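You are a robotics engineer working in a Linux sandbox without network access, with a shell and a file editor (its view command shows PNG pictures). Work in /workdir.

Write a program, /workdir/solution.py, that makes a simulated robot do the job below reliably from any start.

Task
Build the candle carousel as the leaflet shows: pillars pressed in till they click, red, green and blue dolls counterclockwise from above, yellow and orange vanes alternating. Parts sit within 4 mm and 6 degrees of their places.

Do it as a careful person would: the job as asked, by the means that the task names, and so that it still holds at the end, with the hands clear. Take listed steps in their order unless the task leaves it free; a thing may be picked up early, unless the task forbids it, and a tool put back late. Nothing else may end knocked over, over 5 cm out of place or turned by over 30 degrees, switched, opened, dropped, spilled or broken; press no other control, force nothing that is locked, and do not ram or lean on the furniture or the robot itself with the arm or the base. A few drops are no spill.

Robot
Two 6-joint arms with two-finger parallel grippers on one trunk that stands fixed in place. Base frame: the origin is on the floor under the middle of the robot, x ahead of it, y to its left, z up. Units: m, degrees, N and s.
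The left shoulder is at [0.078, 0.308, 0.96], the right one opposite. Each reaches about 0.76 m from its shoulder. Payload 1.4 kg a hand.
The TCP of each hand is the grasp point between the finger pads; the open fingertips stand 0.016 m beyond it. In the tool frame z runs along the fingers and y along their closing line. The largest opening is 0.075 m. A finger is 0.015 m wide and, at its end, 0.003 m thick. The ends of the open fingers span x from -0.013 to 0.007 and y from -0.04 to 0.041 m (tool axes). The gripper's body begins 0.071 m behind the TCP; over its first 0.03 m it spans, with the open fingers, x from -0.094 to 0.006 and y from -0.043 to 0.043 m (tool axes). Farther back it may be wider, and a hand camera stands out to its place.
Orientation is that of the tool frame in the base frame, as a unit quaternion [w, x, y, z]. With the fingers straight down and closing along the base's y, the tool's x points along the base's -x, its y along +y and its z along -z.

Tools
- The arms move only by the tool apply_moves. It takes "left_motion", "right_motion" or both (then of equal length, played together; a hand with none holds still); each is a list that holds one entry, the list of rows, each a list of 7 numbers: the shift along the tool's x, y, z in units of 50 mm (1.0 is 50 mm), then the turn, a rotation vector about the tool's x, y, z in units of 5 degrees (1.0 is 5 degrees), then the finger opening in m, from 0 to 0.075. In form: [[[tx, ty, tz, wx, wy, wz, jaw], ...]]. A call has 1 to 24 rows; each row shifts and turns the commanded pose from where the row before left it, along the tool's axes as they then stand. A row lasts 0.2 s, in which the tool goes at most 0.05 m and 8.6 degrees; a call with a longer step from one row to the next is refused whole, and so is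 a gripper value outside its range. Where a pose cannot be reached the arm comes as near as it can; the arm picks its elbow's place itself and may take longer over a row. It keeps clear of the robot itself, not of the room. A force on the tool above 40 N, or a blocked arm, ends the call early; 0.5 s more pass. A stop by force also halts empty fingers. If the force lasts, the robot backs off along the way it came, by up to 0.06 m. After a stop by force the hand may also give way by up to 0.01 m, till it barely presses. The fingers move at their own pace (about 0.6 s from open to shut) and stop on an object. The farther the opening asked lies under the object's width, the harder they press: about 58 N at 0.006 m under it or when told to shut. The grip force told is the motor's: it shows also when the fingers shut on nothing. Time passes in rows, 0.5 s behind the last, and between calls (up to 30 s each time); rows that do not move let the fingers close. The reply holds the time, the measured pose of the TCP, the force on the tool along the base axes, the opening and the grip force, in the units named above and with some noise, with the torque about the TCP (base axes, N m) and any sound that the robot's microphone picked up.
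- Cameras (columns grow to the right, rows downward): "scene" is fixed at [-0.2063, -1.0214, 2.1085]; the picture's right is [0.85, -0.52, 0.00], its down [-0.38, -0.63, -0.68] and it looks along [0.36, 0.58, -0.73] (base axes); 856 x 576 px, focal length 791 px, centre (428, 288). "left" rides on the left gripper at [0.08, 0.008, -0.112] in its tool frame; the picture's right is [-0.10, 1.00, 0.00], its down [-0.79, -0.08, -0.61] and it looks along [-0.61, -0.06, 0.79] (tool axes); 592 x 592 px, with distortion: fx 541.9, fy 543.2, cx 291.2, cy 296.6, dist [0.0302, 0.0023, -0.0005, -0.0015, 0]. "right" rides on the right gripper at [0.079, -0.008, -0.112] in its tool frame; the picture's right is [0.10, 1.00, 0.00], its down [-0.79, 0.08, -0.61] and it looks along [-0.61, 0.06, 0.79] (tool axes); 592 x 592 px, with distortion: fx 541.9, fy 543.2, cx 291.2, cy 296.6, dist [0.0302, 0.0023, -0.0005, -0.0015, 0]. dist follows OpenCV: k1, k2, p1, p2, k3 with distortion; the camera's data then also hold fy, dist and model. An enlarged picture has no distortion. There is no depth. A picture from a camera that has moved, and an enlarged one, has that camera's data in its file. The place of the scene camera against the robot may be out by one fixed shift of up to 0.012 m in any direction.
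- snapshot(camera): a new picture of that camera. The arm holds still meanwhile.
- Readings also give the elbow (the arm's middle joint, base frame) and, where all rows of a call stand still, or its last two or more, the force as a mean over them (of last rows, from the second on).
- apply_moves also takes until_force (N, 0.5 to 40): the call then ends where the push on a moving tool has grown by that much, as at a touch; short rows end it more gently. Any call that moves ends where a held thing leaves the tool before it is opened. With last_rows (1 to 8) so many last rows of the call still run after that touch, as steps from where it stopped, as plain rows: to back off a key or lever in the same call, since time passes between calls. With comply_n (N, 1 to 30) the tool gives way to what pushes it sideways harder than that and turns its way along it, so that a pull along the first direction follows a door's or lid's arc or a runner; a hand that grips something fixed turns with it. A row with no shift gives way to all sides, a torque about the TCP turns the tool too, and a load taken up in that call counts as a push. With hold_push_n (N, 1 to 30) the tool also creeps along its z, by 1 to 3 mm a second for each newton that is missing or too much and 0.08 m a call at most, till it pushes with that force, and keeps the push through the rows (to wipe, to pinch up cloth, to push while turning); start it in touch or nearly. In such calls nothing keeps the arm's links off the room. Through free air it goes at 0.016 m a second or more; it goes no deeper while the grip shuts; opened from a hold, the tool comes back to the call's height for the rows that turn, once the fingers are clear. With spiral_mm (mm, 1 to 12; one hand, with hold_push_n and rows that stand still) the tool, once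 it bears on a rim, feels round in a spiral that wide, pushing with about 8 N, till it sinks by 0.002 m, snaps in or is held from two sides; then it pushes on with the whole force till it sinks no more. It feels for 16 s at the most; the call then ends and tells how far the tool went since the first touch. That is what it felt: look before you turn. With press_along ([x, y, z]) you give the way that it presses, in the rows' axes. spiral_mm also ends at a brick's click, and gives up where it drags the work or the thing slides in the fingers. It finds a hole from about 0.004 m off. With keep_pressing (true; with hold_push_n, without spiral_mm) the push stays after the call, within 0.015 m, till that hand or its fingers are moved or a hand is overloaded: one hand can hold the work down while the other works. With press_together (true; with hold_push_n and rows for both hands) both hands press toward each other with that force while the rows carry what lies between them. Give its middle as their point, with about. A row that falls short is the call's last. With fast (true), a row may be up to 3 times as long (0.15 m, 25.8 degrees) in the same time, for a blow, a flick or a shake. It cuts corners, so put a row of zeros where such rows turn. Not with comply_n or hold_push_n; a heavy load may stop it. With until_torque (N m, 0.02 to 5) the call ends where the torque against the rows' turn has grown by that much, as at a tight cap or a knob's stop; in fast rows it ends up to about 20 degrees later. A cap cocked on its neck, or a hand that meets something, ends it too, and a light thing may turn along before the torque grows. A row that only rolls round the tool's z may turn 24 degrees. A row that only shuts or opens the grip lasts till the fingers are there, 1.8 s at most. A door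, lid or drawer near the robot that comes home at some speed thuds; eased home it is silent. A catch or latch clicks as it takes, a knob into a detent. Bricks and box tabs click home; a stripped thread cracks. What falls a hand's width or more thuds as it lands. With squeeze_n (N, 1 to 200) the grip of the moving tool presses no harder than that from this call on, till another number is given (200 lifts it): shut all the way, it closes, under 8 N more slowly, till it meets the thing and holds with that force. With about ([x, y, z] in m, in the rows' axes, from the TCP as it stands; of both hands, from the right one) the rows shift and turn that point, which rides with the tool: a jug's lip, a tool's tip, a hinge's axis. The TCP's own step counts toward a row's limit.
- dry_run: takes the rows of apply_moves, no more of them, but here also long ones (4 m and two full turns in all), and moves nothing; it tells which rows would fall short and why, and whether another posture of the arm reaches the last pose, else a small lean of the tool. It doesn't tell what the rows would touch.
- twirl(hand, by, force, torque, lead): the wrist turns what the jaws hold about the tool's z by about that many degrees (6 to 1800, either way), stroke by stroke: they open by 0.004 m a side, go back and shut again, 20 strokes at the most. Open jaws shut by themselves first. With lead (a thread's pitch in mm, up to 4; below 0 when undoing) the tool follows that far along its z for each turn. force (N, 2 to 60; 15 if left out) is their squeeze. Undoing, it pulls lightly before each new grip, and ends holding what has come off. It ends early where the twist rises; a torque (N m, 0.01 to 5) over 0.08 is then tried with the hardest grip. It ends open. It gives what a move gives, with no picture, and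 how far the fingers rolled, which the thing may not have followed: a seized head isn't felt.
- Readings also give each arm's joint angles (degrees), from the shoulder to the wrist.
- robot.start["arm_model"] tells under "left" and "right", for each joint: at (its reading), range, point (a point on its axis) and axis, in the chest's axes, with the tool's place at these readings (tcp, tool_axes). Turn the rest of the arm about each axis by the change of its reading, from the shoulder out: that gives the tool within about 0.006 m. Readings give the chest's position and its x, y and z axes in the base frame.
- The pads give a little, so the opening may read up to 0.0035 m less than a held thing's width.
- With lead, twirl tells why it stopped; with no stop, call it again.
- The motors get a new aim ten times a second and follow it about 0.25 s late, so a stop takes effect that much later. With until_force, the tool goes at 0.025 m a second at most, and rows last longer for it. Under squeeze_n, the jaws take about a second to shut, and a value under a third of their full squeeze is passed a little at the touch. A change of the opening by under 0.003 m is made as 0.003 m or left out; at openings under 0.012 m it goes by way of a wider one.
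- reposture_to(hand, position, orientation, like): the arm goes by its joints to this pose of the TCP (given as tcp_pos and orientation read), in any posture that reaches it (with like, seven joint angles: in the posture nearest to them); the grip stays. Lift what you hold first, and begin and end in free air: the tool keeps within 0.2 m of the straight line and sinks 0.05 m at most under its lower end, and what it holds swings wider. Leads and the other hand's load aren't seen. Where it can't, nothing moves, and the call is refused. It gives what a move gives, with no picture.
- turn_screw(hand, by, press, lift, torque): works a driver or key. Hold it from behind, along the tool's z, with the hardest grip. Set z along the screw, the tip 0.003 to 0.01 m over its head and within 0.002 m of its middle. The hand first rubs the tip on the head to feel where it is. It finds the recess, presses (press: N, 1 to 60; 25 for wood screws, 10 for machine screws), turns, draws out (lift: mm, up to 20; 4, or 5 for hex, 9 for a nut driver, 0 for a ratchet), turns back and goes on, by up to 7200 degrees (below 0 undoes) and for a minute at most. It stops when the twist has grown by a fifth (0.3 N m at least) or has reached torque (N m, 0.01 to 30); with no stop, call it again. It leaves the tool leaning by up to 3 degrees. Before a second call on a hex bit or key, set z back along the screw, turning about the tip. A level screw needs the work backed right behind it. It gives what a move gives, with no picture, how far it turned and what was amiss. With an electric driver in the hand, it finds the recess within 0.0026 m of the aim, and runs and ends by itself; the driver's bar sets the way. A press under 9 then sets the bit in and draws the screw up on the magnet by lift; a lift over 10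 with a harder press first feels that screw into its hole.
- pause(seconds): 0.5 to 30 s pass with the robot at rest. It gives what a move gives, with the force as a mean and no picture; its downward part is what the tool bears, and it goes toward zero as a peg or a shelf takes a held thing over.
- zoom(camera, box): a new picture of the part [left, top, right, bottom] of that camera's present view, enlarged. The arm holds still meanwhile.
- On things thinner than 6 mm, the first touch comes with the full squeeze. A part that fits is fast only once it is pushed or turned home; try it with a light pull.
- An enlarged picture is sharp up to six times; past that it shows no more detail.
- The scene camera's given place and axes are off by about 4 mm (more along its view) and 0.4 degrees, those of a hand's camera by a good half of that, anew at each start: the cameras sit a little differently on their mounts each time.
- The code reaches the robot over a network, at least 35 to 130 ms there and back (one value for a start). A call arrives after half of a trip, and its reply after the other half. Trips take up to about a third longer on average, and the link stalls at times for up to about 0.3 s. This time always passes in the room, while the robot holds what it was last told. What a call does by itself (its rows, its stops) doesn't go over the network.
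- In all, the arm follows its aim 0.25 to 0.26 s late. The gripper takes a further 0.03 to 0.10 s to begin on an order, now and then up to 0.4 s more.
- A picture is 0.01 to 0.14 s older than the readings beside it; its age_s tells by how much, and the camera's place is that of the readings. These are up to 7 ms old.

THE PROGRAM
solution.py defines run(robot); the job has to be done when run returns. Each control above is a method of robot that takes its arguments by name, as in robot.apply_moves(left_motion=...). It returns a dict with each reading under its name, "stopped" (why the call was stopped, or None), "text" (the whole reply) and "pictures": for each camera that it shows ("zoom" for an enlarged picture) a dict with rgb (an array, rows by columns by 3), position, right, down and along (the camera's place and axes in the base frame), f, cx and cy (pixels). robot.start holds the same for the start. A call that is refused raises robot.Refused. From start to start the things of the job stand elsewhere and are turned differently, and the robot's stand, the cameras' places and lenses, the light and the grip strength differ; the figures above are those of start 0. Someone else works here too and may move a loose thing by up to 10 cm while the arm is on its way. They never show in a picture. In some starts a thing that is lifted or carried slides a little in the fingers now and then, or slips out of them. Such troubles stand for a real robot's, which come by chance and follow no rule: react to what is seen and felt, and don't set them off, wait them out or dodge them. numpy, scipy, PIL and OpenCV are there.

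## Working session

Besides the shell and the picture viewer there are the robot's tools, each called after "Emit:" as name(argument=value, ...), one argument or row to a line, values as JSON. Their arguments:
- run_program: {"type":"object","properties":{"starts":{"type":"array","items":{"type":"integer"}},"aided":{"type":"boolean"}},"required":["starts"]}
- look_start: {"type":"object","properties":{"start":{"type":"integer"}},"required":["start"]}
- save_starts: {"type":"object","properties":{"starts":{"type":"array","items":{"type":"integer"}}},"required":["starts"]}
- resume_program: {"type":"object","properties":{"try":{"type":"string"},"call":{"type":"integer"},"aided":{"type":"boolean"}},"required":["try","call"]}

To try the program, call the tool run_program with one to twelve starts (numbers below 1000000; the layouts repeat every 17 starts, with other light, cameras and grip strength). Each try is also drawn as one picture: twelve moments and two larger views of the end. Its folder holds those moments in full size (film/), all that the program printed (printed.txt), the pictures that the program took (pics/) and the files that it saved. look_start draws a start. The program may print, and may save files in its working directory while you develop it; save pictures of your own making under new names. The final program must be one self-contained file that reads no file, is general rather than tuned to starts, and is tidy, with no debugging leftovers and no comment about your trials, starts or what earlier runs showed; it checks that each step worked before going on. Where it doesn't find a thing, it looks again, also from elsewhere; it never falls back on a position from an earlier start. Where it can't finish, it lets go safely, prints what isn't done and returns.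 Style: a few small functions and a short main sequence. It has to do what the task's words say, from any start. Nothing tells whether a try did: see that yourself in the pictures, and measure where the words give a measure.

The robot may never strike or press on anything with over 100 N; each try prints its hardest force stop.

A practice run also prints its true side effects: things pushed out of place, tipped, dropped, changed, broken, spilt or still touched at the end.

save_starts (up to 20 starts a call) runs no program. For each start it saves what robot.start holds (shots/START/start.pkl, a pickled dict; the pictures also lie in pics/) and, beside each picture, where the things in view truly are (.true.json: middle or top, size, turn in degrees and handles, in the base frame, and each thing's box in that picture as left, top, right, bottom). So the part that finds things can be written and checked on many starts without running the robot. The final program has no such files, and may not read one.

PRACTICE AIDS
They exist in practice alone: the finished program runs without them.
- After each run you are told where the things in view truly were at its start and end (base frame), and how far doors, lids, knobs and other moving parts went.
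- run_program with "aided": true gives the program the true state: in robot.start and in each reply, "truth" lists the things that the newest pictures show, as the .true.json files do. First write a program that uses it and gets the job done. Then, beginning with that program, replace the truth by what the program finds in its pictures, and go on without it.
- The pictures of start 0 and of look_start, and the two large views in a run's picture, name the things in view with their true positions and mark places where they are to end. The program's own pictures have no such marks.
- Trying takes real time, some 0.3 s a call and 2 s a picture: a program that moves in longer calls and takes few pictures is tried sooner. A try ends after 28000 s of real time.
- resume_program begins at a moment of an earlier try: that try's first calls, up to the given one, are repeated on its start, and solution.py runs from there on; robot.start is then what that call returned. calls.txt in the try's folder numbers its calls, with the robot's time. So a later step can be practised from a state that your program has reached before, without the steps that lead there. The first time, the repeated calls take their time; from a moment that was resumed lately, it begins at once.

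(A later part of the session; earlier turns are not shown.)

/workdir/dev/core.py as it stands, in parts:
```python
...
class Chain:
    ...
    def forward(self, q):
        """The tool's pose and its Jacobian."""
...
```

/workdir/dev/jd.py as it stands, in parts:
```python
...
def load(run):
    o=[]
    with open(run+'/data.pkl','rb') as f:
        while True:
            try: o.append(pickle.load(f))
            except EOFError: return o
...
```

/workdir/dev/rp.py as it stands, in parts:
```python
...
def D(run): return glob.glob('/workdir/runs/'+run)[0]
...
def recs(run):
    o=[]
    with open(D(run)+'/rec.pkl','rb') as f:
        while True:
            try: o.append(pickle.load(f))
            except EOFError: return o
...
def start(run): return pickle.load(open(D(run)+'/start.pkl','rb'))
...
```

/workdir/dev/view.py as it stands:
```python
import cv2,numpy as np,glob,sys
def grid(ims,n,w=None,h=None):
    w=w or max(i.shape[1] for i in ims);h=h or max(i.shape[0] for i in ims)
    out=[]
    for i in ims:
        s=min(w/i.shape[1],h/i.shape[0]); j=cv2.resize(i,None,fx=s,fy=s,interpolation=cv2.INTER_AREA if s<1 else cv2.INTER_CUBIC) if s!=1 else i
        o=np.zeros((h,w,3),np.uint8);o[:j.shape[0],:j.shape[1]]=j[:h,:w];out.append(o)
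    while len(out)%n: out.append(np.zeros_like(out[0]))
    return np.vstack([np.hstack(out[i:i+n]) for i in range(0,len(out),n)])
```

```bash
cd /workdir/dev; cat sol_steps.py harness.py brief.py ov.py ovz.py rp.py t9.py build.py sub.py; nproc; free -g
```

```text
import sys,os
sys.path.insert(0,'/workdir/dev')
import harness,core
from core import *
from harness import log,trace
for n in 'travel reach grab pick let_go steer line_up wriggle press_home put_in leave drag recover survey'.split(): trace(n)
def steps(k):
    c=core;s=int(os.getcwd().split('start')[-1])
    a=[(c.begin,),(c.turn_base,-45),(c.fit_turntable,)];d=[(c.fit_doll,n) for n in range(3)];p=[(c.fit_pillar,-1),(c.fit_pillar,1)]
    l=[(c.fit_light,225),(c.fit_light,315),(c.turn_base,133),(c.fit_light,45),(c.fit_light,135)]
    b=[(c.fit_bridge,),(c.fit_hub,)];v=[(c.fit_vane,n) for n in range(6)]
    L={5:a+p+b+v[:2],16:a+p+b+v[:2],13:a+p+l,0:a+p+l}.get(s,a+d+p+l+b+v)
    return [lambda x=x:c.persist(k,*x) for x in L]
def run(robot):
    harness.run(robot,steps)
"""dev only: logging, checkpoints"""
import sys,os,pickle,glob,time,json,traceback,functools
os.environ['OPENBLAS_NUM_THREADS']='1'
import numpy as np,cv2
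cv2.setNumThreads(1)
import core
from core import *
np.set_printoptions(precision=1,suppress=True,linewidth=200)
S=type('S',(),dict(calls=0,t=0.,truth={},pics=0,f=None,kit=None,depth=0,rec=[],t0=time.time(),view=None))
def log(*a,side=None,data=None):
    if data is not None:
        with open('data.pkl','ab') as f: pickle.dump((S.calls,a[0].strip(),side,data),f)
    if str(a[0]).strip()=='C': return
    if S.f is None: S.f=open('log.txt','a',buffering=1)
    print('%4d %6.1f '%(S.calls,S.t)+' '*S.depth+' '.join(str(x) for x in a),file=S.f)
core.log=log
class Proxy:
    def __init__(s,r): s.r,s.start,s.Refused=r,r.start,r.Refused
    def __getattr__(s,n):
        def call(**k):
            flush()
            r=getattr(s.r,n)(**k);S.calls+=1;S.t=r.get('time',S.t);S.last=r
            if r.get('pictures'): S.pics+=1
            if r.get('truth'): S.truth=r['truth']
            if r.get('stopped'): log('STOPPED',r['stopped'])
            snd=[l for l in r.get('text','').split('\n') if 'sound' in l.lower() or 'heard' in l.lower()]
            if snd: log('SOUND',snd)
            with open('rec.pkl','ab') as f: pickle.dump((S.calls,n,k,{a:b for a,b in r.items() if a!='pictures'}),f)
            return r
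        return call
def things():
    t=S.truth
    return t['things'] if isinstance(t,dict) and 'things' in t else t
def overlay(v,s=1.5):
    im=cv2.resize((v.rgb[...,::-1]*255).astype(np.uint8),None,fx=s,fy=s,interpolation=cv2.INTER_CUBIC)
    for t in v.world.things:
        if t.found and t.name not in('palm','camera'):
            X,n,c,w=v.outline(t)
            for a,b in zip(((v.project(X)+.5)*s-.5)[::2],w[::2]): cv2.circle(im,(int(a[0]*8),int(a[1]*8)),6,(255,255,0) if b==1 else (255,0,255),-1,cv2.LINE_AA,3)
    return im
def flush():
    if S.view is not None:
        v,n=S.view;S.view=None
        if v.fits: log('  fits',' '.join(v.fits))
        if S.draw:
            os.makedirs('ov',exist_ok=True);im=overlay(v);cv2.putText(im,str(n),(8,30),0,1,(255,255,255),2);cv2.imwrite('ov/%04d.jpg'%n,im,[1,88])
S.draw=True
_view=Arm.view
def view(s):
    v=_view(s);v.fits=[];S.view=(v,S.calls)
    os.makedirs('st',exist_ok=True);dump(S.kit,'st/%04d.pkl'%S.calls,small=True)
    return v
Arm.view=view
_fit=View.fit
def fit(s,t,least=.5,*a,**k):
    p=t.place.copy();r=_fit(s,t,least,*a,**k)
    if hasattr(s,'fits') and least>.3 : s.fits.append('%s:%s'%(t.name.replace(' ','')[:6],'-' if r is None else '%.2f'%r))
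    return r
View.fit=fit
class P(pickle.Pickler):
    def persistent_id(s,o):
        if isinstance(o,Proxy): return 'robot'
        if isinstance(o,Shape): return 'shape'+str([t.shape for t in s.kit.world.things].index(o))
class U(pickle.Unpickler):
    def persistent_load(s,i): return s.robot if i=='robot' else s.fresh.world.things[int(i[5:])].shape
def dump(kit,f,small=False):
    with open(f,'wb') as h: p=P(h);p.kit=kit;p.dump(kit)
def undump(f,robot=None,fresh=None):
    class R: start=pickle.load(open(glob.glob(os.path.dirname(f)+'/start.pkl')[0] if os.path.exists(os.path.dirname(f)+'/start.pkl') else os.path.dirname(f)+'/../start.pkl','rb'))
    u=U(open(f,'rb'));u.robot=robot;u.fresh=fresh or Kit(R);return u.load()
def key(r): return json.dumps([round(r['time'],1)]+[np.round(r[h+'_tcp_pos'],4).tolist() for h in('left','right')])
def checkpoint(kit,k):
    flush();S.proxy.pause(seconds=.5)
    f=os.path.abspath('ck_%02d.pkl'%k);dump(kit,f)
    with open('/workdir/dev/ck.txt','a') as h: h.write(json.dumps([key(S.last),f,k,S.calls])+'\n')
    log('CHECKPOINT',k,'real %.0f cpu %.0f pics %d'%(time.time()-S.t0,time.process_time(),S.pics))
def trace(name,post=None):
    fn=getattr(core,name)
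    @functools.wraps(fn)
    def w(*a,**k):
        log(name,*[x.name if isinstance(x,Thing) else x.side for x in a if isinstance(x,(Thing,Arm))]);S.depth+=1
        try: r=fn(*a,**k)
        except Failed as e: log('FAILED',e);raise
        finally: S.depth-=1
        if post: log(' ->',post(r,*a,**k))
        return r
    setattr(core,name,w)
def run(robot,steps,stop=99):
    S.proxy=robot=Proxy(robot);first=0
    if robot.start['time']>0:
        r=robot.start;v=lambda k:np.hstack(json.loads(k))
        c=sorted(((np.abs(v(a[0])-v(key(r)))*np.r_[.002,np.ones(6)]).max(),-i,a) for i,a in enumerate(map(json.loads,open('/workdir/dev/ck.txt'))))[0]
        assert c[0]<.003,c
        _,f,first,S.calls=c[2];kit=undump(f,robot);S.t=r['time']
        os.system('cp %s/start.pkl .'%os.path.dirname(f));log('RESUMED',f)
    else:
        pickle.dump(robot.start,open('start.pkl','wb'));kit=Kit(robot)
    S.kit=kit
    try:
        for k,step in list(enumerate(steps(kit)))[first:stop]:
            step();checkpoint(kit,k+1)
        print('ok t=%.0f'%S.t)
    except Failed as e: print('FAILED step',k,e);log('GAVE UP',e)
    except Exception: log(traceback.format_exc());print(traceback.format_exc()[-300:])
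    flush();dump(kit,'end.pkl')
"""brief.py run [from call] : one line per step"""
import sys,glob,re
for d in sorted(glob.glob('/workdir/runs/'+sys.argv[1]+'*')):
    print('==',d.split('/')[-1]);o=[];h=0;t0=None
    for l in open(d+'/log.txt'):
        m=re.match(r'\s*(\d+)\s+([\d.]+)\s+(.*)',l)
        if not m: print(l.rstrip()[:160]);continue
        n,t,x=int(m[1]),float(m[2]),re.sub(r'\s+',' ',m[3]).replace('[ ','[').replace(' ]',']')
        if len(sys.argv)>2 and n<int(sys.argv[2]): continue
        w=x.split(' ')[0]
        if t0 is None: t0=t
        if w=='hover': h+=1
        elif w=='dipped': o.append('h%d'%h);h=0
        elif w=='seen': o.append(x[5:].split(']')[0]+']')
        elif w=='pick': o.append(x[5]+' '+x.split(' ',2)[2])
        elif w in('wriggle','steer'): o.append(w.upper()[:3])
        elif w=='left': o.append('togo '+re.sub(r'(\.\d)\d+',r'\1',x[11:]))
        elif w=='pressed': o.append('p'+x[8:10]+x[11])
        elif w in('sits','SOUND','STOPPED','GAVE','RESUMED','gap','TROUBLE','Traceback','NOTE'): o.append(('@%d '%n if w in('TROUBLE','SOUND','STOPPED') else '')+x[:100])
        elif w=='CHECKPOINT': print(' ck%s@%d %.0fs:'%(x.split()[1],n,t-t0),' '.join(o));o=[];t0=t
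    if o: print(' end@%d:'%n,' '.join(o))
# ov.py run [calls...] -> /tmp/v/a.png
from view import *
d=glob.glob('../runs/'+sys.argv[1])[0];F=sorted(glob.glob(d+'/ov/*.jpg'))
if len(sys.argv)>2:
    w=set()
    for a in sys.argv[2].split(','):
        a=a.split('-');w|=set(range(int(a[0]),int(a[-1])+1))
    F=[f for f in F if int(f[-8:-4]) in w]
n=int(sys.argv[3]) if len(sys.argv)>3 else 4
s=int(sys.argv[4]) if len(sys.argv)>4 else 1600//n
cv2.imwrite('/tmp/v/a.png',grid([cv2.imread(f) for f in F],n,s,s))
# ovz.py run calls cx cy half : zoomed crops (raw+overlay)
from view import *
d=glob.glob('../runs/'+sys.argv[1])[0];I=[]
cx,cy,h=[int(float(a)*1.5) for a in sys.argv[3:6]]
for n in sys.argv[2].split(','): I.append(cv2.imread(d+'/ov/%04d.jpg'%int(n))[max(cy-h,0):cy+h,max(cx-h,0):cx+h])
c=int(sys.argv[6]) if len(sys.argv)>6 else 3
cv2.imwrite('/tmp/v/a.png',grid(I,c,1500//c,1500//c))
from harness import *
import harness
from view import grid
harness.log=core.log=lambda *a,**k:None
def D(run): return glob.glob('/workdir/runs/'+run)[0]
@functools.cache
def recs(run):
    o=[]
    with open(D(run)+'/rec.pkl','rb') as f:
        while True:
            try: o.append(pickle.load(f))
            except EOFError: return o
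def pic(run,n):
    N=[r[0] for r in recs(run) if r[1] in('snapshot','zoom')];f=sorted(glob.glob(D(run)+'/pics/*.png'),key=lambda f:int(f.split('/')[-1].split('_')[0]))[N.index(n)-len(N)][:-4];p=json.load(open(f+'.json'));p['rgb']=cv2.imread(f+'.png')[...,::-1];return p,f.split('_')[-1]
def start(run): return pickle.load(open(D(run)+'/start.pkl','rb'))
def state(run,n):
    k=undump(D(run)+'/st/%04d.pkl'%n);p,h=pic(run,n);return k,View(p,getattr(k,h).camera)
def replay(run):
    class R: start=globals()['start'](run)
    kit=Kit(R);yield kit
    for n,name,k,r in recs(run):
        if name=='apply_moves': (kit.left if 'left_motion' in k else kit.right).read(r)
        elif name=='snapshot':
            a=getattr(kit,k['camera']);p,_=pic(run,n);a.moved_to(a.chain.inverse(a.camera_pose(p)@inv(a.mount),a.q)[0]);v=View(p,a.camera);v.fits=[];v.n=n;v.arm=a;yield v
def alltruth(run):
    T={}
    for n,name,k,r in recs(run):
        for t in r.get('truth',[]): T[(t['name'],tuple(t['centre']))]=t
    return list(T.values())
def errs(kit,T):
    o=[]
    for t in kit.world.things:
        if t.found and t.name not in('finger','palm','camera','holder','rack'):
            nm=t.name.replace(' doll',' c');C=[x for x in T if nm in x['name']]
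            p=t.place if nm!='vane' else carry(t.frame,np.array([.0395,0,0]))
            if C:
                x=min(C,key=lambda x:np.linalg.norm((x['centre']-p)[:2]));e=(p-x['centre'])[:2]*1e3
                o.append('%s %.0f,%.0f'%(t.name[:4],*e)+('/%.0f'%wrap(yaw_of(t.frame)/DEG-x['yaw'],{'hub':60}.get(nm,180)) if nm in('base','hub','bridge') else ''))
    return ' '.join(o)
from rp import *
run=sys.argv[1];R={r[0]:r[3] for r in recs(run)}
for n in map(int,sys.argv[2].split(',')):
    k=undump(D(run)+'/st/%04d.pkl'%n);b=k.base;T=[t for t in R[n].get('truth',[]) if 'base' in t['name']]
    sd=np.sqrt(np.diag(k.world.cov)[b.terms])
    print(n,b.place[:2]*1e3,'%.1f'%(yaw_of(b.frame)/DEG),'sd yaw %.2f'%(sd[5]/DEG),T and (T[0]['centre'],T[0]['yaw']))
import glob
open('/workdir/dev/core.py','w').write(''.join(open(f).read() for f in sorted(glob.glob('/workdir/src/[a-z]_*.py'))).rstrip()+'\n')
def sub(f,a,b,n=1):
    p='/workdir/src/'+f;s=open(p).read(); assert s.count(a)>=1,(f,a); open(p,'w').write(s.replace(a,b) if n==0 else s.replace(a,b,n))
def between(f,a,b,new):
    p='/workdir/src/'+f;s=open(p).read();i=s.index(a);j=s.index(b,i) if b else len(s);open(p,'w').write(s[:i]+new+s[j:])
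2
               total        used        free      shared  buff/cache   available
Mem:               3           0           3           0           0           3
Swap:              0           0           0
```

```bash
cd /workdir/runs/019_start5; awk '$1>=160 && $1<=200' log.txt | cut -c1-170; echo ......; awk '$1>=532' log.txt | cut -c1-200; tail -20 log.txt | cut -c1-200
```

```text
 161  258.7          J [   72   428 -1063   380   -52     5] [ 1  1 -1  0 -1 -1] None
 162  258.7     fits base:0.79 bluedo:0.70 reddol:0.79 tealig:0.64 tealig:0.69 tealig:0.67 tealig:0.62 bridge:0.93
 163  260.0         J [ -122   316 -1552   913   -60  -179] [ 1  0  1 -1  0  1] None
 164  260.0      miss [ -6.7  15.4 -64.2] [-2.9 -0.6  1.9] z 61.3
 164  260.0     fits base:0.81 bluedo:0.70 reddol:0.71 tealig:0.67 tealig:0.69 tealig:0.70 bridge:0.90
 165  261.3         J [ -190   335 -1635  1239   -54  -273] [ 1 -1  1 -1  0  1] None
 166  261.3      miss [ -4.6  10.8 -58.7] [-1.7 -0.6  1.3] z 55.4
 166  261.3     fits bluedo:0.69 base:0.81 reddol:0.78 tealig:0.70 tealig:0.73 tealig:0.51 tealig:0.67 bridge:0.92
 167  262.6         J [ -252   -10 -1397  1329   -60  -312] [ 1 -1  1 -1  0  1] None
 168  262.6      miss [ -7.5   7.  -64.9] [-1.6 -0.6  1.3] z 62.3
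 168  262.6     fits base:0.81 bluedo:0.72 reddol:0.82 tealig:0.68 tealig:0.71 tealig:0.68 tealig:0.66 bridge:0.93
 170  265.1         J [ -252     5 -1530  1363   -61  -391] [ 1  1  1 -1  0  1] None
 171  265.1      miss [ -9.5  10.9 -69.7] [-2.4 -0.7  2.4] z 67.5
 171  265.1     fits base:0.80 bluedo:0.72 reddol:0.83 tealig:0.67 tealig:0.71 tealig:0.69 tealig:0.64 bridge:0.93
 173  268.1         J [ -220  -234 -1117  1195   -64  -390] [ 1  1  1 -1  0  1] None
 174  268.1      miss [-10.8   8.9 -72.4] [-2.4 -0.7  2.4] z 70.5
 174  268.1     fits base:0.81 bluedo:0.72 reddol:0.83 tealig:0.65 tealig:0.72 tealig:0.68 tealig:0.62 bridge:0.94
 176  271.2         J [ -245  -253 -1105  1220   -65  -412] [ 1  1  1 -1  0  1] None
 177  271.2      miss [-10.8   7.4 -72.9] [-2.2 -0.7  2.5] z 71.0
 177  271.2  grab left bridge
 177  271.2     fits base:0.80 bluedo:0.72 reddol:0.82 tealig:0.64 tealig:0.72 tealig:0.67 tealig:0.61 bridge:0.93
 179  274.1      gap 0.0
 180  275.1   FAILED the fingers missed the bridge
 180  275.1  FAILED the fingers missed the bridge
 180  275.1 TROUBLE the fingers missed the bridge
 180  275.1 recover
 182  277.0  travel left
 184  283.6         J [-635 -477  370 -331 -371 -628] [-1 -1  1 -1  1  1] None
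 184  283.6   plan (np.int64(0), np.int64(0), np.int64(0), np.int64(4)) 8.09301618217966
 184  283.6   plan (np.int64(0), np.int64(0), np.int64(0), np.int64(4)) 8.09301618217966
 184  283.6 pick left bridge
 184  283.6  reach left bridge
 184  283.6   travel left
 186  290.3          J [  13 -610  483  113  -10 -111] [ 1  1 -1  1 -1 -1] None
 187  290.3     fits base:0.82 bluedo:0.71 reddol:0.82 greend:0.72 pillar:0.69 tealig:0.57 tealig:0.73 tealig:0.67 tealig:0.60 bridge:0.94
 188  294.7         J [  27 -548  584 -255   -6  -61] [ 1  1  1 -1  0  1] None
 189  294.7      miss [-12.4   1.9 -45.3] [-2.1 -0.3  2. ] z 46.4
 189  294.7     fits bluedo:0.69 base:0.82 reddol:0.82 tealig:0.67 tealig:0.70 tealig:0.04 tealig:0.61 bridge:0.93
 190  298.3         J [  25 -518  506 -158   59    1] [ 0  1 -1  0  0  1] None
 191  298.3      miss [-10.   -1.2 -32.4] [-1.4  0.3  0.8] z 33.7
 191  298.3     fits bluedo:0.64 base:0.80 reddol:0.79 tealig:0.68 tealig:0.11 tealig:0.04 tealig:0.62 bridge:0.92
 192  302.4         J [  18 -518  444 -253   -8   18] [ 0  1 -1  0  0  0] None
 193  302.4      miss [-12.8   6.1 -23.4] [-2.9 -0.2  1.3] z 26.6
 193  302.4     fits base:0.80 bluedo:0.62 tealig:0.63 tealig:0.07 tealig:0.04 tealig:0.59 bridge:0.91
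 194  306.3         J [  24 -444  487 -220   13   -5] [ 1  1  1 -1  0  1] None
 195  306.3      miss [ -9.2   1.1 -15.8] [-1.6 -0.1  1. ] z 18.1
 195  306.3     fits bluedo:0.63 base:0.79 tealig:0.20 tealig:0.06 reddol:0.70 tealig:0.38 bridge:0.87
 196  309.8         J [  21 -362  350 -116    8    6] [ 1  1  1 -1  0  1] None
 197  309.8      miss [ -8.4   0.1 -14.2] [-1.  -0.1  0.7] z 16.4
 197  309.8     fits bluedo:0.63 base:0.80 tealig:0.16 tealig:0.05 reddol:0.70 tealig:0.60 bridge:0.86
 198  313.1         J [  23 -300  337 -106    7  -10] [ 1  1  1 -1  0  1] None
 199  313.1      miss [-6.  -2.1 -9.1] [-0.4 -0.   0.5] z 10.7
 199  313.1  grab left bridge
 199  313.1     fits bluedo:0.66 base:0.80 tealig:0.11 reddol:0.81 tealig:0.11 bridge:0.83
......
 532  800.9 CHECKPOINT 6 real 1843 cpu 97 pics 237
 532  800.9   plan (np.int64(0), np.int64(0), np.int64(1), np.int64(9)) 11.485696665440866
 532  800.9 pick left hub
 532  800.9  reach left hub
 532  800.9   travel left
 533  806.3          J [  -40   546 -1005   420  -384   223] [-1  1  1 -1  1  1] None
 534  806.3     fits hub:0.86
 535  809.3         J [ -46  441 -934  355 -422  233] [ 0  1 -1  1  0  0] None
 536  809.3      miss [-20.1  -5.  -15.1] [ 3.8 -1.4 -2.8] z 24.8
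 536  809.3     fits hub:0.83
 537  811.8         J [ -25  210 -947  285 -344  214] [ 1 -1  1 -1  1 -1] None
 538  811.8      miss [-44.8  -7.7 -14.7] [ 3.2 -4.5 -2.2] z 41.7
 538  811.8     fits hub:0.89
 539  816.4         J [ -21  306 -693  145 -248  110] [ 0  0  1 -1  1 -1] None
 540  816.4      miss [-21.1  -5.3   6.9] [ 2.4 -2.5 -1.1] z 9.6
 540  816.4     fits hub:0.80
 541  821.5         J [ -19  312 -689  111 -250   81] [ 0  1 -1  1  0  0] None
 542  821.5      miss [-21.1  -4.7   7.7] [ 2.3 -2.7 -0.7] z 9.1
 542  821.5     fits hub:0.81
 543  826.4         J [ -14  250 -636  111 -227   69] [ 0  1 -1  1  0  0] None
 544  826.4      miss [-23.3  -4.6   5. ] [ 2.1 -2.8 -0.7] z 12.6
 544  826.4     fits hub:0.81
 545  831.2         J [ -15  200 -575   59 -216   71] [ 0  1 -1  1  0  0] None
 546  831.2      miss [-25.   -4.5   3.6] [ 2.  -3.2 -0.7] z 14.8
 546  831.2  grab left hub
 546  831.2     fits hub:0.81
 548  833.6      gap 0.0
 549  834.9   FAILED the fingers missed the hub
 549  834.9  FAILED the fingers missed the hub
 549  834.9 TROUBLE the fingers missed the hub
 549  834.9 recover
 551  837.0  travel left
 552  837.8         J [  432  8155 -8410 -6160  -641   302] [-1 -1  1  1  1 -1] None
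 552  837.8   plan (np.int64(0), np.int64(0), np.int64(1), np.int64(9)) 11.437502157331648
 552  837.8 pick left hub
 552  837.8  reach left hub
 552  837.8   travel left
 552  837.8 Traceback (most recent call last):
  File "/workdir/dev/harness.py", line 101, in run
    step();checkpoint(kit,k+1)
    ~~~~^^
  File "solution.py", line 13, in <lambda>
    return [lambda x=x:c.persist(k,*x) for x in L]
                       ~~~~~~~~~^^^^^^
  File "/workdir/dev/core.py", line 1413, in persist
    return step(kit, *details)
  File "/workdir/dev/core.py", line 1370, in fit_hub
    arm = install(kit, [kit.hub], Seat(kit.turntable, spot(0, 0, SHAFT_TOP)))
  File "/workdir/dev/core.py", line 1302, in install
    arm, part = fetch(kit, parts, seat)
                ~~~~~^^^^^^^^^^^^^^^^^^
  File "/workdir/dev/core.py", line 1297, in fetch
    pick(*grasp)
    ~~~~^^^^^^^^
  File "/workdir/dev/harness.py", line 82, in w
    try: r=fn(*a,**k)
           ~~^^^^^^^^
  File "/workdir/dev/core.py", line 1097, in pick
    reach(arm, part, grip, hold)
    ~~~~~^^^^^^^^^^^^^^^^^^^^^^^
  File "/workdir/dev/harness.py", line 82, in w
    try: r=fn(*a,**k)
           ~~^^^^^^^^
  File "/workdir/dev/core.py", line 1068, in reach
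    travel(arm, part.frame @ hold @ BACK @ spot(0, 0, -15))
    ~~~~~~^^^^^^^^^^^^^^^^^^^^^^^^^^^^^^^^^^^^^^^^^^^^^^^^^
  File "/workdir/dev/harness.py", line 82, in w
    try: r=fn(*a,**k)
           ~~^^^^^^^^
  File "/workdir/dev/core.py", line 807, in travel
    if not arm.follow(rows[:-1] + [(rows[-1] + ([arm.true] + rows)[-2]) / 2, rows[-1]]):
           ~~~~~~~~~~^^^^^^^^^^^^^^^^^^^^^^^^^^^^^^^^^^^^^^^^^^^^^^^^^^^^^^^^^^^^^^^^^^
  File "/workdir/dev/core.py", line 682, in follow
    if not self.send([start + 0.3 * lead() + 0.7 * lead(steps[0]), *aims, *ending]):
           ~~~~~~~~~^^^^^^^^^^^^^^^^^^^^^^^^^^^^^^^^^^^^^^^^^^^^^^^^^^^^^^^^^^^^^^^
  File "/workdir/dev/core.py", line 663, in send
    reply = self.robot.apply_moves(**{self.side + "_motion": [[row for _, _, row in rows[k:k + 24]]]}, **options)
  File "/workdir/dev/harness.py", line 22, in call
    r=getattr(s.r,n)(**k);S.calls+=1;S.t=r.get('time',S.t);S.last=r
           ~~~~~~~~~~~~^^
Refused: row 1 steps farther than a row can; nothing moved
  File "/workdir/dev/harness.py", line 82, in w
    try: r=fn(*a,**k)
           ~~^^^^^^^^
  File "/workdir/dev/core.py", line 807, in travel
    if not arm.follow(rows[:-1] + [(rows[-1] + ([arm.true] + rows)[-2]) / 2, rows[-1]]):
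           ~~~~~~~~~~^^^^^^^^^^^^^^^^^^^^^^^^^^^^^^^^^^^^^^^^^^^^^^^^^^^^^^^^^^^^^^^^^^
  File "/workdir/dev/core.py", line 682, in follow
    if not self.send([start + 0.3 * lead() + 0.7 * lead(steps[0]), *aims, *ending]):
           ~~~~~~~~~^^^^^^^^^^^^^^^^^^^^^^^^^^^^^^^^^^^^^^^^^^^^^^^^^^^^^^^^^^^^^^^
  File "/workdir/dev/core.py", line 663, in send
    reply = self.robot.apply_moves(**{self.side + "_motion": [[row for _, _, row in rows[k:k + 24]]]}, **options)
  File "/workdir/dev/harness.py", line 22, in call
    r=getattr(s.r,n)(**k);S.calls+=1;S.t=r.get('time',S.t);S.last=r
           ~~~~~~~~~~~~^^
Refused: row 1 steps farther than a row can; nothing moved
```

```bash
cd /workdir/runs/019_start5; awk '$1>=140 && $1<=161' log.txt | grep -v fits | cut -c1-170; cd /workdir/dev; python3 -c "
from rp import *
for n,name,k,r in recs('019_start5'):
    if 150<=n<=161 and name!='snapshot':
        print(n,name,[ (a,len(b[0])) if 'motion' in a else (a,b) for a,b in k.items()]);print(r['text'][:700]);print()
"
```

```text
 140  225.6        J [  -2 -102    5  -13   -9  -10] [0 1 0 0 0 0] 0
 140  225.6     dipped [-0.3 -0.6 10.1]
 141  225.6     seen [-0.3 -0.4 12.2] [-0.8 -0.2 -0. ]
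 142  227.7        J [-15  53 -21  19  -1   0] [ 0 -1  0  0  0  0] None
 142  227.7  line_up right pillar
 143  227.7      hover [ 0.4 -0.4 -0.3] crooked 0.7 turns [0.0, -0.01, 0.0, -0.11, 0.06, 0.0] [0.6 0.3]
 144  230.0        J [  7 -97  14 -17   1   0] [0 1 0 0 0 0] 0
 144  230.0     dipped [-1.1 -1.1  9.2]
 145  230.0     seen [-0.2 -0.1 12.2] [-0.7  0.   0. ]
 146  232.1        J [  0  50 -21  20   0   0] [ 0 -1  0  0  0  0] None
 146  232.1  line_up right pillar
 147  232.1      hover [-0.2 -0.4 -0.1] crooked 0.5 turns [0.0, -0.01, 0.0, -0.01, 0.14, 0.0] [0.  0.6]
 148  234.5        J [  0 -15 -18 -50   0   0] [0 1 0 0 0 0] 0
 148  234.5     dipped [-0.   0.2  4.4]
 149  234.5     seen [0.3 1.3 7.7] [-0.5  0.4  0. ]
 150  237.0        J [  6  13 -22  -8  -6   0] [ 0  0  1 -1  1  0] 3
 151  237.0     seen [0.3 1.3 1.1] [ 0.1  0.5 -0. ]
 151  237.0  press_home right pillar
 152  239.1         J [-12  20  -5  16 -22   1] [0 0 0 0 0 0] 12
 152  239.1      pressed 12 False [540.2 -19.4 758.6]
 153  241.5   SOUND ['heard: snap']
 153  241.5         J [  4  39   7   6 -11   0] [0 0 0 0 0 0] 20
 153  241.5      pressed 20 True [537.8 -19.9 754.2]
 153  241.5 leave right pillar
 153  241.5  let_go right
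 154  242.4   STOPPED stopped in row 2 (right hand): the force on the tool passed its limit at 40 N (the readings are from after the stop); the commanded pose is now the 
 156  246.1         J [-16   7  10 -43 -13 -24] [ 0 -1  1  1  0  0] None
 157  246.1     sits [-0.2  0.1 -0.7] [ 0.9  1.5 -0. ]
 158  247.6 CHECKPOINT 5 real 562 cpu 33 pics 61
 158  247.6   plan (np.int64(0), np.int64(0), np.int64(0), np.int64(4)) 8.31064154940389
 158  247.6   plan (np.int64(0), np.int64(0), np.int64(0), np.int64(4)) 8.31064154940389
 158  247.6 pick left bridge
 158  247.6  reach left bridge
 158  247.6   travel right
 159  252.2          J [ 23 -88 -40  56  -5   4] [-1 -1  1  1 -1 -1] None
 159  252.2   travel left
 161  258.7          J [   72   428 -1063   380   -52     5] [ 1  1 -1  0 -1 -1] None
150 apply_moves [('right_motion', 8)]
time: 237.0
left_tcp_pos: [0.26, 0.3623, 1.0125]
left_orientation: [0.026, -0.15, 0.988, 0.001]
left_force: [4.1, 1.7, 1.0]
left_torque: [-0.05, -0.11, -0.08]
left_finger_gap: 0.037
left_grip_force: 0.0
left_joint angles: [-17.6, -6.4, 0.0, 102.7, 80.6, 89.6, -0.3]
left_elbow: [0.0509, 0.297, 1.222]
right_tcp_pos: [0.5364, -0.0039, 0.8623]
right_orientation: [0.327, -0.174, 0.924, 0.094]
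right_force: [0.9, 0.1, 7.2]
right_torque: [-0.01, 0.33, 0.01]
right_finger_gap: 0.0169
right_grip_force: 59.9
right_joint angles: [32.2, 43.2, 0.0, 78.5, 18.6, 93.5, 9.6]
right_elbow: [0.23, -0.1929, 1.1529]
right joints allow a turn about the tool's z of: [110.0, -130.0]
chest position: [-0.0001, -0.0, 0.9

152 apply_moves [('right_motion', 6)]
time: 239.1
left_tcp_pos: [0.2599, 0.3623, 1.0124]
left_orientation: [0.026, -0.15, 0.988, 0.001]
left_force: [3.8, 1.4, 1.1]
left_torque: [-0.01, -0.08, -0.06]
left_finger_gap: 0.037
left_grip_force: 0.0
left_joint angles: [-17.6, -6.4, 0.0, 102.8, 80.6, 89.6, -0.3]
left_elbow: [0.0509, 0.297, 1.222]
right_tcp_pos: [0.5361, -0.0047, 0.8603]
right_orientation: [0.325, -0.174, 0.925, 0.095]
right_force: [-3.0, -1.4, 10.2]
right_torque: [-0.01, 0.06, -0.01]
right_finger_gap: 0.0169
right_grip_force: 60.0
right_joint angles: [32.0, 43.4, 0.0, 78.5, 18.8, 93.3, 9.6]
right_elbow: [0.231, -0.1931, 1.152]
right joints allow a turn about the tool's z of: [110.0, -130.0]
chest position: [-0.0001, -0.

153 apply_moves [('right_motion', 9)]
time: 241.5
left_tcp_pos: [0.2598, 0.3623, 1.0124]
left_orientation: [0.026, -0.15, 0.988, 0.001]
left_force: [3.2, 1.2, 0.0]
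left_torque: [-0.05, -0.12, -0.07]
left_finger_gap: 0.037
left_grip_force: 0.1
left_joint angles: [-17.6, -6.4, 0.0, 102.8, 80.6, 89.6, -0.3]
left_elbow: [0.0509, 0.297, 1.222]
right_tcp_pos: [0.5346, -0.0048, 0.8561]
right_orientation: [0.321, -0.175, 0.926, 0.094]
right_force: [-2.0, -0.6, 19.8]
right_torque: [0.11, -0.2, -0.02]
right_finger_gap: 0.0169
right_grip_force: 59.9
right_joint angles: [32.0, 43.8, 0.0, 78.5, 18.8, 93.2, 9.6]
right_elbow: [0.2319, -0.1919, 1.1511]
right joints allow a turn about the tool's z of: [110.0, -130.0]
chest position: [-0.0004, -0

154 apply_moves [('right_motion', 4)]
time: 242.4
left_tcp_pos: [0.2602, 0.3621, 1.0124]
left_orientation: [0.027, -0.15, 0.988, 0.0]
left_force: [-0.3, -0.2, 0.2]
left_torque: [-0.02, -0.02, -0.03]
left_finger_gap: 0.037
left_grip_force: 0.0
left_joint angles: [-17.6, -6.3, 0.0, 102.8, 80.6, 89.5, -0.3]
left_elbow: [0.0509, 0.297, 1.222]
right_tcp_pos: [0.5112, -0.02, 0.8066]
right_orientation: [0.261, -0.18, 0.946, 0.07]
right_force: [-0.1, -0.2, 1.5]
right_torque: [0.1, -0.17, 0.01]
right_finger_gap: 0.037
right_grip_force: 0.1
right_joint angles: [32.1, 47.2, 0.0, 81.1, 20.4, 93.3, 9.6]
right_elbow: [0.2409, -0.186, 1.1389]
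right joints allow a turn about the tool's z of: [110.0, -130.0]
chest position: [-0.0001, -0.0, 0.960

155 apply_moves [('right_motion', 2)]
time: 243.4
left_tcp_pos: [0.2603, 0.362, 1.0124]
left_orientation: [0.027, -0.15, 0.988, 0.0]
left_force: [0.2, -0.9, -0.6]
left_torque: [0.0, 0.02, -0.03]
left_finger_gap: 0.037
left_grip_force: 0.1
left_joint angles: [-17.6, -6.3, 0.0, 102.8, 80.6, 89.5, -0.3]
left_elbow: [0.0509, 0.297, 1.222]
right_tcp_pos: [0.5113, -0.0199, 0.8071]
right_orientation: [0.262, -0.18, 0.946, 0.07]
right_force: [-2.8, -2.4, 0.4]
right_torque: [0.19, -0.31, -0.02]
right_finger_gap: 0.037
right_grip_force: 0.0
right_joint angles: [32.1, 47.2, 0.0, 81.1, 20.4, 93.3, 9.6]
right_elbow: [0.2409, -0.1871, 1.139]
right joints allow a turn about the tool's z of: [110.0, -130.0]
chest position: [-0.0001, -0.0, 0.960

156 apply_moves [('right_motion', 11)]
time: 246.1
left_tcp_pos: [0.2603, 0.362, 1.0124]
left_orientation: [0.027, -0.15, 0.988, 0.0]
left_force: [0.3, 0.7, 0.6]
left_mean force: [0.04, -0.1, 0.15]
left_torque: [0.01, -0.02, 0.0]
left_finger_gap: 0.037
left_grip_force: 0.1
left_joint angles: [-17.6, -6.3, 0.0, 102.8, 80.6, 89.5, -0.3]
left_elbow: [0.0509, 0.297, 1.222]
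right_tcp_pos: [0.4932, -0.03, 0.8459]
right_orientation: [0.264, -0.181, 0.945, 0.072]
right_force: [10.2, 4.7, -2.0]
right_mean force: [10.5, 5.2, -1.81]
right_torque: [0.01, -0.17, 0.09]
right_finger_gap: 0.037
right_grip_force: 0.0
right_joint angles: [32.2, 39.1, 0.0, 85.9, 23.3, 93.3, 9.6]
right_elbow: [0.2182, -0.2012, 1.1651]
right joints allow a turn about

158 pause [('seconds', 0.5)]
time: 247.6
left_tcp_pos: [0.2603, 0.3621, 1.0124]
left_orientation: [0.027, -0.15, 0.988, 0.0]
left_force: [0.2, 0.1, 0.3]
left_mean force: [0.38, -0.37, 0.11]
left_torque: [-0.04, 0.0, 0.01]
left_finger_gap: 0.037
left_grip_force: 0.1
left_joint angles: [-17.6, -6.3, 0.0, 102.8, 80.6, 89.5, -0.3]
left_elbow: [0.0509, 0.297, 1.222]
right_tcp_pos: [0.4927, -0.0301, 0.8458]
right_orientation: [0.264, -0.181, 0.945, 0.072]
right_force: [9.3, 4.9, -2.3]
right_mean force: [9.89, 5.09, -1.75]
right_torque: [-0.01, -0.16, 0.07]
right_finger_gap: 0.037
right_grip_force: 0.0
right_joint angles: [32.2, 39.1, 0.0, 86.0, 23.4, 93.3, 9.6]
right_elbow: [0.2182, -0.2012, 1.1651]
chest position: [-0.0, -0.

159 apply_moves [('right_motion', 18)]
time: 252.2
left_tcp_pos: [0.2602, 0.3621, 1.0124]
left_orientation: [0.027, -0.15, 0.988, 0.0]
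left_force: [0.1, -0.5, 0.1]
left_mean force: [0.35, 0.09, -0.36]
left_torque: [-0.02, 0.02, -0.02]
left_finger_gap: 0.037
left_grip_force: 0.0
left_joint angles: [-17.6, -6.3, 0.0, 102.8, 80.6, 89.5, -0.3]
left_elbow: [0.0509, 0.297, 1.222]
right_tcp_pos: [0.2792, -0.3537, 1.0153]
right_orientation: [0.066, 0.172, 0.983, -0.01]
right_force: [5.8, -0.3, 2.7]
right_mean force: [6.73, 0.57, 3.49]
right_torque: [-0.11, -0.06, -0.13]
right_finger_gap: 0.037
right_grip_force: 0.1
right_joint angles: [-14.4, -7.0, 0.0, 102.3, 77.1, 90.5, 5.4]
right_elbow: [0.0479, -0.297, 1.2221]
right joints allow a tu

160 apply_moves [('left_motion', 24)]
time: 257.7
left_tcp_pos: [0.5969, 0.2966, 0.8219]
left_orientation: [0.171, 0.658, 0.721, -0.134]
left_force: [0.0, -0.1, 3.0]
left_torque: [0.14, 0.19, 0.12]
left_finger_gap: 0.048
left_grip_force: 0.1
left_joint angles: [-2.8, 76.5, 0.0, 17.4, 83.0, 65.1, -86.9]
left_elbow: [0.3361, 0.314, 1.022]
right_tcp_pos: [0.2782, -0.3539, 1.0148]
right_orientation: [0.065, 0.172, 0.983, -0.01]
right_force: [7.2, 1.0, 4.3]
right_torque: [-0.14, -0.09, -0.15]
right_finger_gap: 0.037
right_grip_force: 0.1
right_joint angles: [-14.5, -7.1, 0.0, 102.4, 77.2, 90.5, 5.4]
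right_elbow: [0.0479, -0.297, 1.2221]
left joints allow a turn about the tool's z of: [0.0, 0.0]
chest position: [-0.0, -0.0, 0.9601]
ch

161 apply_moves [('left_motion', 2)]
time: 258.7
left_tcp_pos: [0.5954, 0.2957, 0.8192]
left_orientation: [0.169, 0.658, 0.72, -0.138]
left_force: [0.7, 1.1, 2.5]
left_mean force: [0.4, 0.37, 2.71]
left_torque: [0.13, 0.18, 0.1]
left_finger_gap: 0.048
left_grip_force: 0.1
left_joint angles: [-2.8, 76.5, 0.0, 18.0, 82.9, 64.9, -87.1]
left_elbow: [0.3361, 0.314, 1.022]
right_tcp_pos: [0.2781, -0.3539, 1.0148]
right_orientation: [0.065, 0.173, 0.983, -0.01]
right_force: [6.4, 0.9, 3.5]
right_mean force: [6.39, 0.37, 2.96]
right_torque: [-0.17, -0.07, -0.14]
right_finger_gap: 0.037
right_grip_force: 0.2
right_joint angles: [-14.5, -7.1, 0.0, 102.4, 77.2, 90.5, 5.4]
right_elbow: [0.0479, -0.297, 1.2221]
left joints allow a turn abou
```

```bash
cd /workdir/dev; python3 -c "
from rp import *
import re
for n,name,k,r in recs('019_start5'):
    if (n in (160,161,163,165) or n>=530) and name!='snapshot':
        L=r['text'].split('\n')
        print(n,name,[ (a,len(b[0])) if 'motion' in a else (a,b) for a,b in k.items()],r['left_joint angles'],r['left_tcp_pos']);print('   ',[l for l in L if not re.match('(left_|right_|chest|time)',l)])
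s=start('019_start5');m=s['arm_model']['left'];print(m)
"
```

```text
160 apply_moves [('left_motion', 24)] [-2.8, 76.5, 0.0, 17.4, 83.0, 65.1, -86.9] [0.5969, 0.2966, 0.8219]
    ["left joints allow a turn about the tool's z of: [0.0, 0.0]", 'stops so far: 1, the hardest at 40 N']
161 apply_moves [('left_motion', 2)] [-2.8, 76.5, 0.0, 18.0, 82.9, 64.9, -87.1] [0.5954, 0.2957, 0.8192]
    ["left joints allow a turn about the tool's z of: [0.0, 0.0]", 'stops so far: 1, the hardest at 40 N']
163 apply_moves [('left_motion', 11)] [-2.8, 76.3, 0.0, 17.5, 81.9, 64.9, -87.0] [0.6017, 0.2957, 0.8229]
    ["left hand out of reach, approached as far as the arm can: row 1 (row 1: the arm can't take that pose from this posture; short by 0.013 m and 1.0 degrees)", "left joints allow a turn about the tool's z of: [30.0, 0.0]", 'stops so far: 1, the hardest at 40 N']
165 apply_moves [('left_motion', 18)] [-2.8, 76.7, 0.0, 18.4, 82.4, 64.9, -87.1] [0.5956, 0.2955, 0.8151]
    ["left hand out of reach, approached as far as the arm can: row 1 (row 1: the arm can't take that pose from this posture; short by 0.011 m and 1.0 degrees)", "left joints allow a turn about the tool's z of: [30.0, 0.0]", 'stops so far: 1, the hardest at 40 N']
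530 apply_moves [('left_motion', 11)] [29.1, 39.9, 0.0, 56.9, 60.3, 83.1, -15.6] [0.4879, 0.0526, 0.9554]
    ["left joints allow a turn about the tool's z of: [100.0, -140.0]", 'stops so far: 1, the hardest at 40 N']
532 pause [('seconds', 0.5)] [29.1, 39.9, 0.0, 56.8, 60.3, 83.1, -15.6] [0.4881, 0.0527, 0.9558]
    ['stops so far: 1, the hardest at 40 N']
533 apply_moves [('left_motion', 20)] [-13.9, 55.5, 0.0, 68.6, 12.4, 83.9, 0.5] [0.6538, 0.428, 0.8185]
    ["left joints allow a turn about the tool's z of: [120.0, -120.0]", 'stops so far: 1, the hardest at 40 N']
535 apply_moves [('left_motion', 11)] [-13.5, 62.6, 0.0, 59.9, 13.2, 84.0, 0.5] [0.6759, 0.4292, 0.7981]
    ["left joints allow a turn about the tool's z of: [120.0, -120.0]", 'stops so far: 1, the hardest at 40 N']
537 apply_moves [('left_motion', 8)] [-12.9, 63.9, 0.0, 55.0, 13.6, 84.9, 0.3] [0.6944, 0.4299, 0.8154]
    ["left joints allow a turn about the tool's z of: [120.0, -120.0]", 'stops so far: 1, the hardest at 40 N']
539 apply_moves [('left_motion', 19)] [-12.8, 68.0, 0.0, 53.3, 13.3, 85.9, -0.8] [0.6917, 0.4322, 0.7831]
    ["left joints allow a turn about the tool's z of: [110.0, -120.0]", 'stops so far: 1, the hardest at 40 N']
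541 apply_moves [('left_motion', 21)] [-12.8, 68.1, 0.0, 53.3, 13.0, 86.0, -1.1] [0.6924, 0.4326, 0.7826]
    ["left joints allow a turn about the tool's z of: [120.0, -120.0]", 'stops so far: 1, the hardest at 40 N']
543 apply_moves [('left_motion', 20)] [-12.7, 67.6, 0.0, 53.7, 13.1, 86.2, -1.1] [0.692, 0.4323, 0.7859]
    ["left joints allow a turn about the tool's z of: [120.0, -120.0]", 'stops so far: 1, the hardest at 40 N']
545 apply_moves [('left_motion', 20)] [-12.7, 67.1, 0.0, 54.3, 12.6, 86.3, -1.1] [0.6922, 0.4325, 0.7884]
    ["left joints allow a turn about the tool's z of: [120.0, -120.0]", 'stops so far: 1, the hardest at 40 N']
547 apply_moves [('left_motion', 2), ('squeeze_n', 30)] [-12.7, 67.6, 0.0, 49.0, 12.9, 85.5, -0.6] [0.7137, 0.4347, 0.8184]
    ["left joints allow a turn about the tool's z of: [120.0, -120.0]", 'stops so far: 1, the hardest at 40 N']
548 apply_moves [('left_motion', 2)] [-12.7, 69.0, 0.0, 41.4, 13.5, 84.7, 0.3] [0.7379, 0.4369, 0.8551]
    ["left joints allow a turn about the tool's z of: [120.0, -110.0]", 'stops so far: 1, the hardest at 40 N']
549 apply_moves [('left_motion', 3)] [-12.7, 71.1, 0.0, 32.4, 14.7, 84.0, 1.3] [0.7586, 0.4384, 0.895]
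    ["left joints allow a turn about the tool's z of: [120.0, -110.0]", 'stops so far: 1, the hardest at 40 N']
550 apply_moves [('left_motion', 3)] [-12.8, 76.1, 0.0, 17.9, 18.1, 83.2, 2.8] [0.7764, 0.4396, 0.9362]
    ["left joints allow a turn about the tool's z of: [120.0, 0.0]", 'stops so far: 1, the hardest at 40 N']
551 apply_moves [('right_motion', 2)] [-12.8, 76.5, 0.0, 17.7, 18.6, 83.1, 2.9] [0.7756, 0.4393, 0.9307]
    ["right joints allow a turn about the tool's z of: [120.0, -130.0]", 'stops so far: 1, the hardest at 40 N']
552 apply_moves [('left_motion', 20)] [-12.7, 76.5, 0.0, 17.7, 18.7, 83.1, 2.9] [0.7756, 0.4392, 0.9307]
    ['left hand out of reach, approached as far as the arm can: row 1 (row 1: the arm is stretched; short by 0.025 m and 3.0 degrees)', "left joints allow a turn about the tool's z of: [120.0, -40.0]", 'stops so far: 1, the hardest at 40 N']
{'at': [32.45, 17.61, 0.0, 82.83, 78.67, 89.7, 31.59], 'range': [[-148.0, 173.0], [-88.0, 118.0], [0.0, 0.0], [2.0, 175.0], [-88.0, 88.0], [2.0, 178.0], [-118.0, 118.0]], 'point': [[0.06, 0.3, -0.0409], [0.0769, 0.2892, 0.0], [0.0769, 0.2892, 0.0], [0.1443, 0.2464, 0.2516], [0.3568, 0.1113, 0.2663], [0.3911, 0.0895, 0.1929], [0.3581, 0.1103, 0.157]], 'axis': [[0.0, 0.0, -1.0], [0.5365, 0.8439, 0.0], [0.0, 0.0, 0.0], [0.5365, 0.8439, 0.0], [0.5365, 0.8439, 0.0], [0.8438, -0.5364, 0.0156], [-0.0103, 0.0128, 0.9999]], 'slides': [False, False, False, False, False, False, False], 'tcp': [0.3155, 0.1092, 0.0255], 'tool_axes': [[-0.9998, 0.0149, -0.0105], [0.015, 0.9998, -0.0127], [0.0103, -0.0128, -0.9999]]}
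```

```bash
cd /workdir/dev; cat > t10.py <<'E'
from rp import *
for run in sys.argv[1:]:
    class R: start=start(run)
    kit=Kit(R);L=[]
    with open(D(run)+'/data.pkl','rb') as f:
        while True:
            try: L.append(pickle.load(f))
            except EOFError: break
    stops=[(n,'left' if 'left_motion' in k else 'right') for n,name,k,r in recs(run) if r.get('stopped') or 'out of reach' in r['text']]
    print(run,stops[:6])
    for arm in kit.arms:
        end=min([n for n,s in stops if s==arm.side]+[9999])
        X=[d for n,t,s,d in L if t=='J' and s==arm.side and d[3] is None and n<end]
        A=[];b=[];
        for q,aim,w,_,_ in X:
            F,J=arm.chain.forward(q);J=J.copy();J[:3]+=np.cross(J[3:].T,np.array(R.start[arm.side+'_tcp_pos'])-F[:3,3]).T
            Ji=np.linalg.inv(J)
            for j in range(6):
                if w[j]:
                    A.append(np.r_[Ji[j]*np.r_[[MM]*3,[DEG]*3]/DEG,np.eye(6)[j]*w[j],np.eye(6)[j]]);b.append((aim-q)[j]/DEG)
        A=np.array(A);b=np.array(b)
        if len(b)<40: continue
        for cols in (slice(6,18),slice(0,12),slice(0,18)):
            x=np.linalg.solve(A[:,cols].T@A[:,cols]+1e-3*np.eye(A[:,cols].shape[1]),A[:,cols].T@b);print(' ',arm.side,len(b),'rms %.2f'%np.std(A[:,cols]@x-b),x.round(2).tolist())
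        print('  orient',R.start[arm.side+'_orientation'])
E
python3 t10.py 019_start5 019_start0 019_start16 019_start13
```

```text
019_start5 [(154, 'right'), (163, 'left'), (165, 'left'), (167, 'left'), (169, 'left'), (172, 'left')]
  left 93 rms 1.09 [0.3, 1.25, 0.05, 1.27, 1.0, 0.82, -0.01, -0.38, 0.98, -0.24, 0.18, 0.08]
  left 93 rms 0.32 [-0.53, -0.51, -0.06, -0.05, 0.04, 0.27, 0.29, 1.39, 0.82, 1.28, 1.1, 0.84]
  left 93 rms 0.26 [-0.15, -0.08, 2.92, -0.51, 0.51, 0.49, 0.24, 1.51, 0.85, 1.29, 0.99, 0.78, 0.33, -0.23, 0.36, -0.92, 0.74, -0.22]
  orient [0.005, 0.008, 1.0, -0.006]
  right 78 rms 0.28 [0.42, 1.68, 1.14, 1.12, 1.05, 0.89, -0.08, 0.02, -0.32, -0.0, -0.06, -0.02]
  right 78 rms 0.28 [1.12, 0.24, 0.42, 0.18, -0.19, -0.0, 0.42, 1.69, 1.1, 1.1, 1.08, 0.88]
  right 78 rms 0.27 [0.83, 0.11, -1.07, 0.19, -0.01, 0.06, 0.42, 1.73, 1.12, 1.1, 1.06, 0.87, 0.0, -0.07, -0.3, 0.17, 0.12, 0.08]
  orient [0.007, -0.004, 1.0, -0.009]
019_start0 [(272, 'left'), (836, 'right')]
  left 181 rms 0.37 [0.32, 1.58, 0.95, 1.29, 1.11, 0.91, 0.02, -0.66, -0.27, 0.16, 0.13, 0.11]
  left 181 rms 0.36 [0.23, -1.08, 2.43, -0.32, -0.69, -0.06, 0.18, 1.6, 0.87, 1.25, 1.09, 0.99]
  left 181 rms 0.35 [-0.78, -0.55, 1.33, -0.66, -0.0, 0.2, 0.22, 1.58, 0.8, 1.29, 1.06, 0.89, 0.31, -0.38, 0.33, -0.5, 0.66, -0.05]
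  orient [-0.017, -0.007, 1.0, -0.004]
  right 502 rms 0.45 [0.32, 1.6, 1.03, 1.33, 0.95, 0.57, -0.37, -0.08, -0.05, 0.11, 0.13, -0.19]
  right 502 rms 0.42 [1.22, -2.15, 0.83, -0.22, 0.09, -0.19, 0.35, 1.63, 1.07, 1.29, 1.08, 0.56]
  right 502 rms 0.40 [1.03, 0.34, 2.67, -0.17, 0.27, 0.42, 0.39, 1.61, 1.02, 1.39, 1.04, 0.57, -0.57, -0.05, 0.54, -0.68, 0.25, 0.0]
  orient [0.002, -0.004, 1.0, 0.006]
019_start16 []
  left 239 rms 0.46 [0.36, 1.89, 0.72, 1.12, 1.13, 0.6, 0.06, -0.42, 0.26, -0.17, -0.2, 0.1]
  left 239 rms 0.37 [-0.16, -0.34, -0.31, -0.41, -0.2, -0.17, 0.26, 1.88, 0.88, 1.16, 1.15, 0.73]
  left 239 rms 0.36 [0.14, 0.07, -2.25, -0.43, 0.45, -0.06, 0.32, 1.86, 0.9, 1.17, 1.18, 0.68, 0.1, -0.59, 0.02, -0.14, 0.27, -0.05]
  orient [-0.005, -0.006, 1.0, 0.0]
019_start13 [(235, 'right')]
  left 233 rms 0.41 [0.38, 1.43, 0.84, 0.99, 0.83, 0.65, 0.18, -0.11, -0.44, 0.24, 0.08, 0.03]
  left 233 rms 0.41 [1.01, -1.55, 1.07, -0.19, -0.32, -0.11, 0.37, 1.43, 0.77, 0.91, 0.88, 0.64]
  left 233 rms 0.39 [-0.93, -0.59, -2.42, -0.19, 0.13, 0.16, 0.37, 1.42, 0.91, 0.96, 0.84, 0.61, 0.25, -0.14, -0.91, 0.59, 0.23, -0.13]
  orient [-0.01, -0.005, 1.0, -0.003]
  right 107 rms 0.30 [0.33, 1.6, 1.1, 1.11, 1.09, 0.74, 0.06, -0.05, -0.22, 0.07, 0.07, 0.04]
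  right 107 rms 0.29 [0.16, 0.52, 0.52, 0.05, -0.12, 0.02, 0.33, 1.62, 1.09, 1.11, 1.09, 0.76]
  right 107 rms 0.29 [-0.49, 0.58, 2.14, 0.08, -0.39, -0.02, 0.28, 1.65, 1.11, 1.1, 1.07, 0.77, 0.03, 0.41, -0.04, -0.22, -0.1, 0.05]
  orient [-0.001, 0.007, 1.0, 0.003]
```

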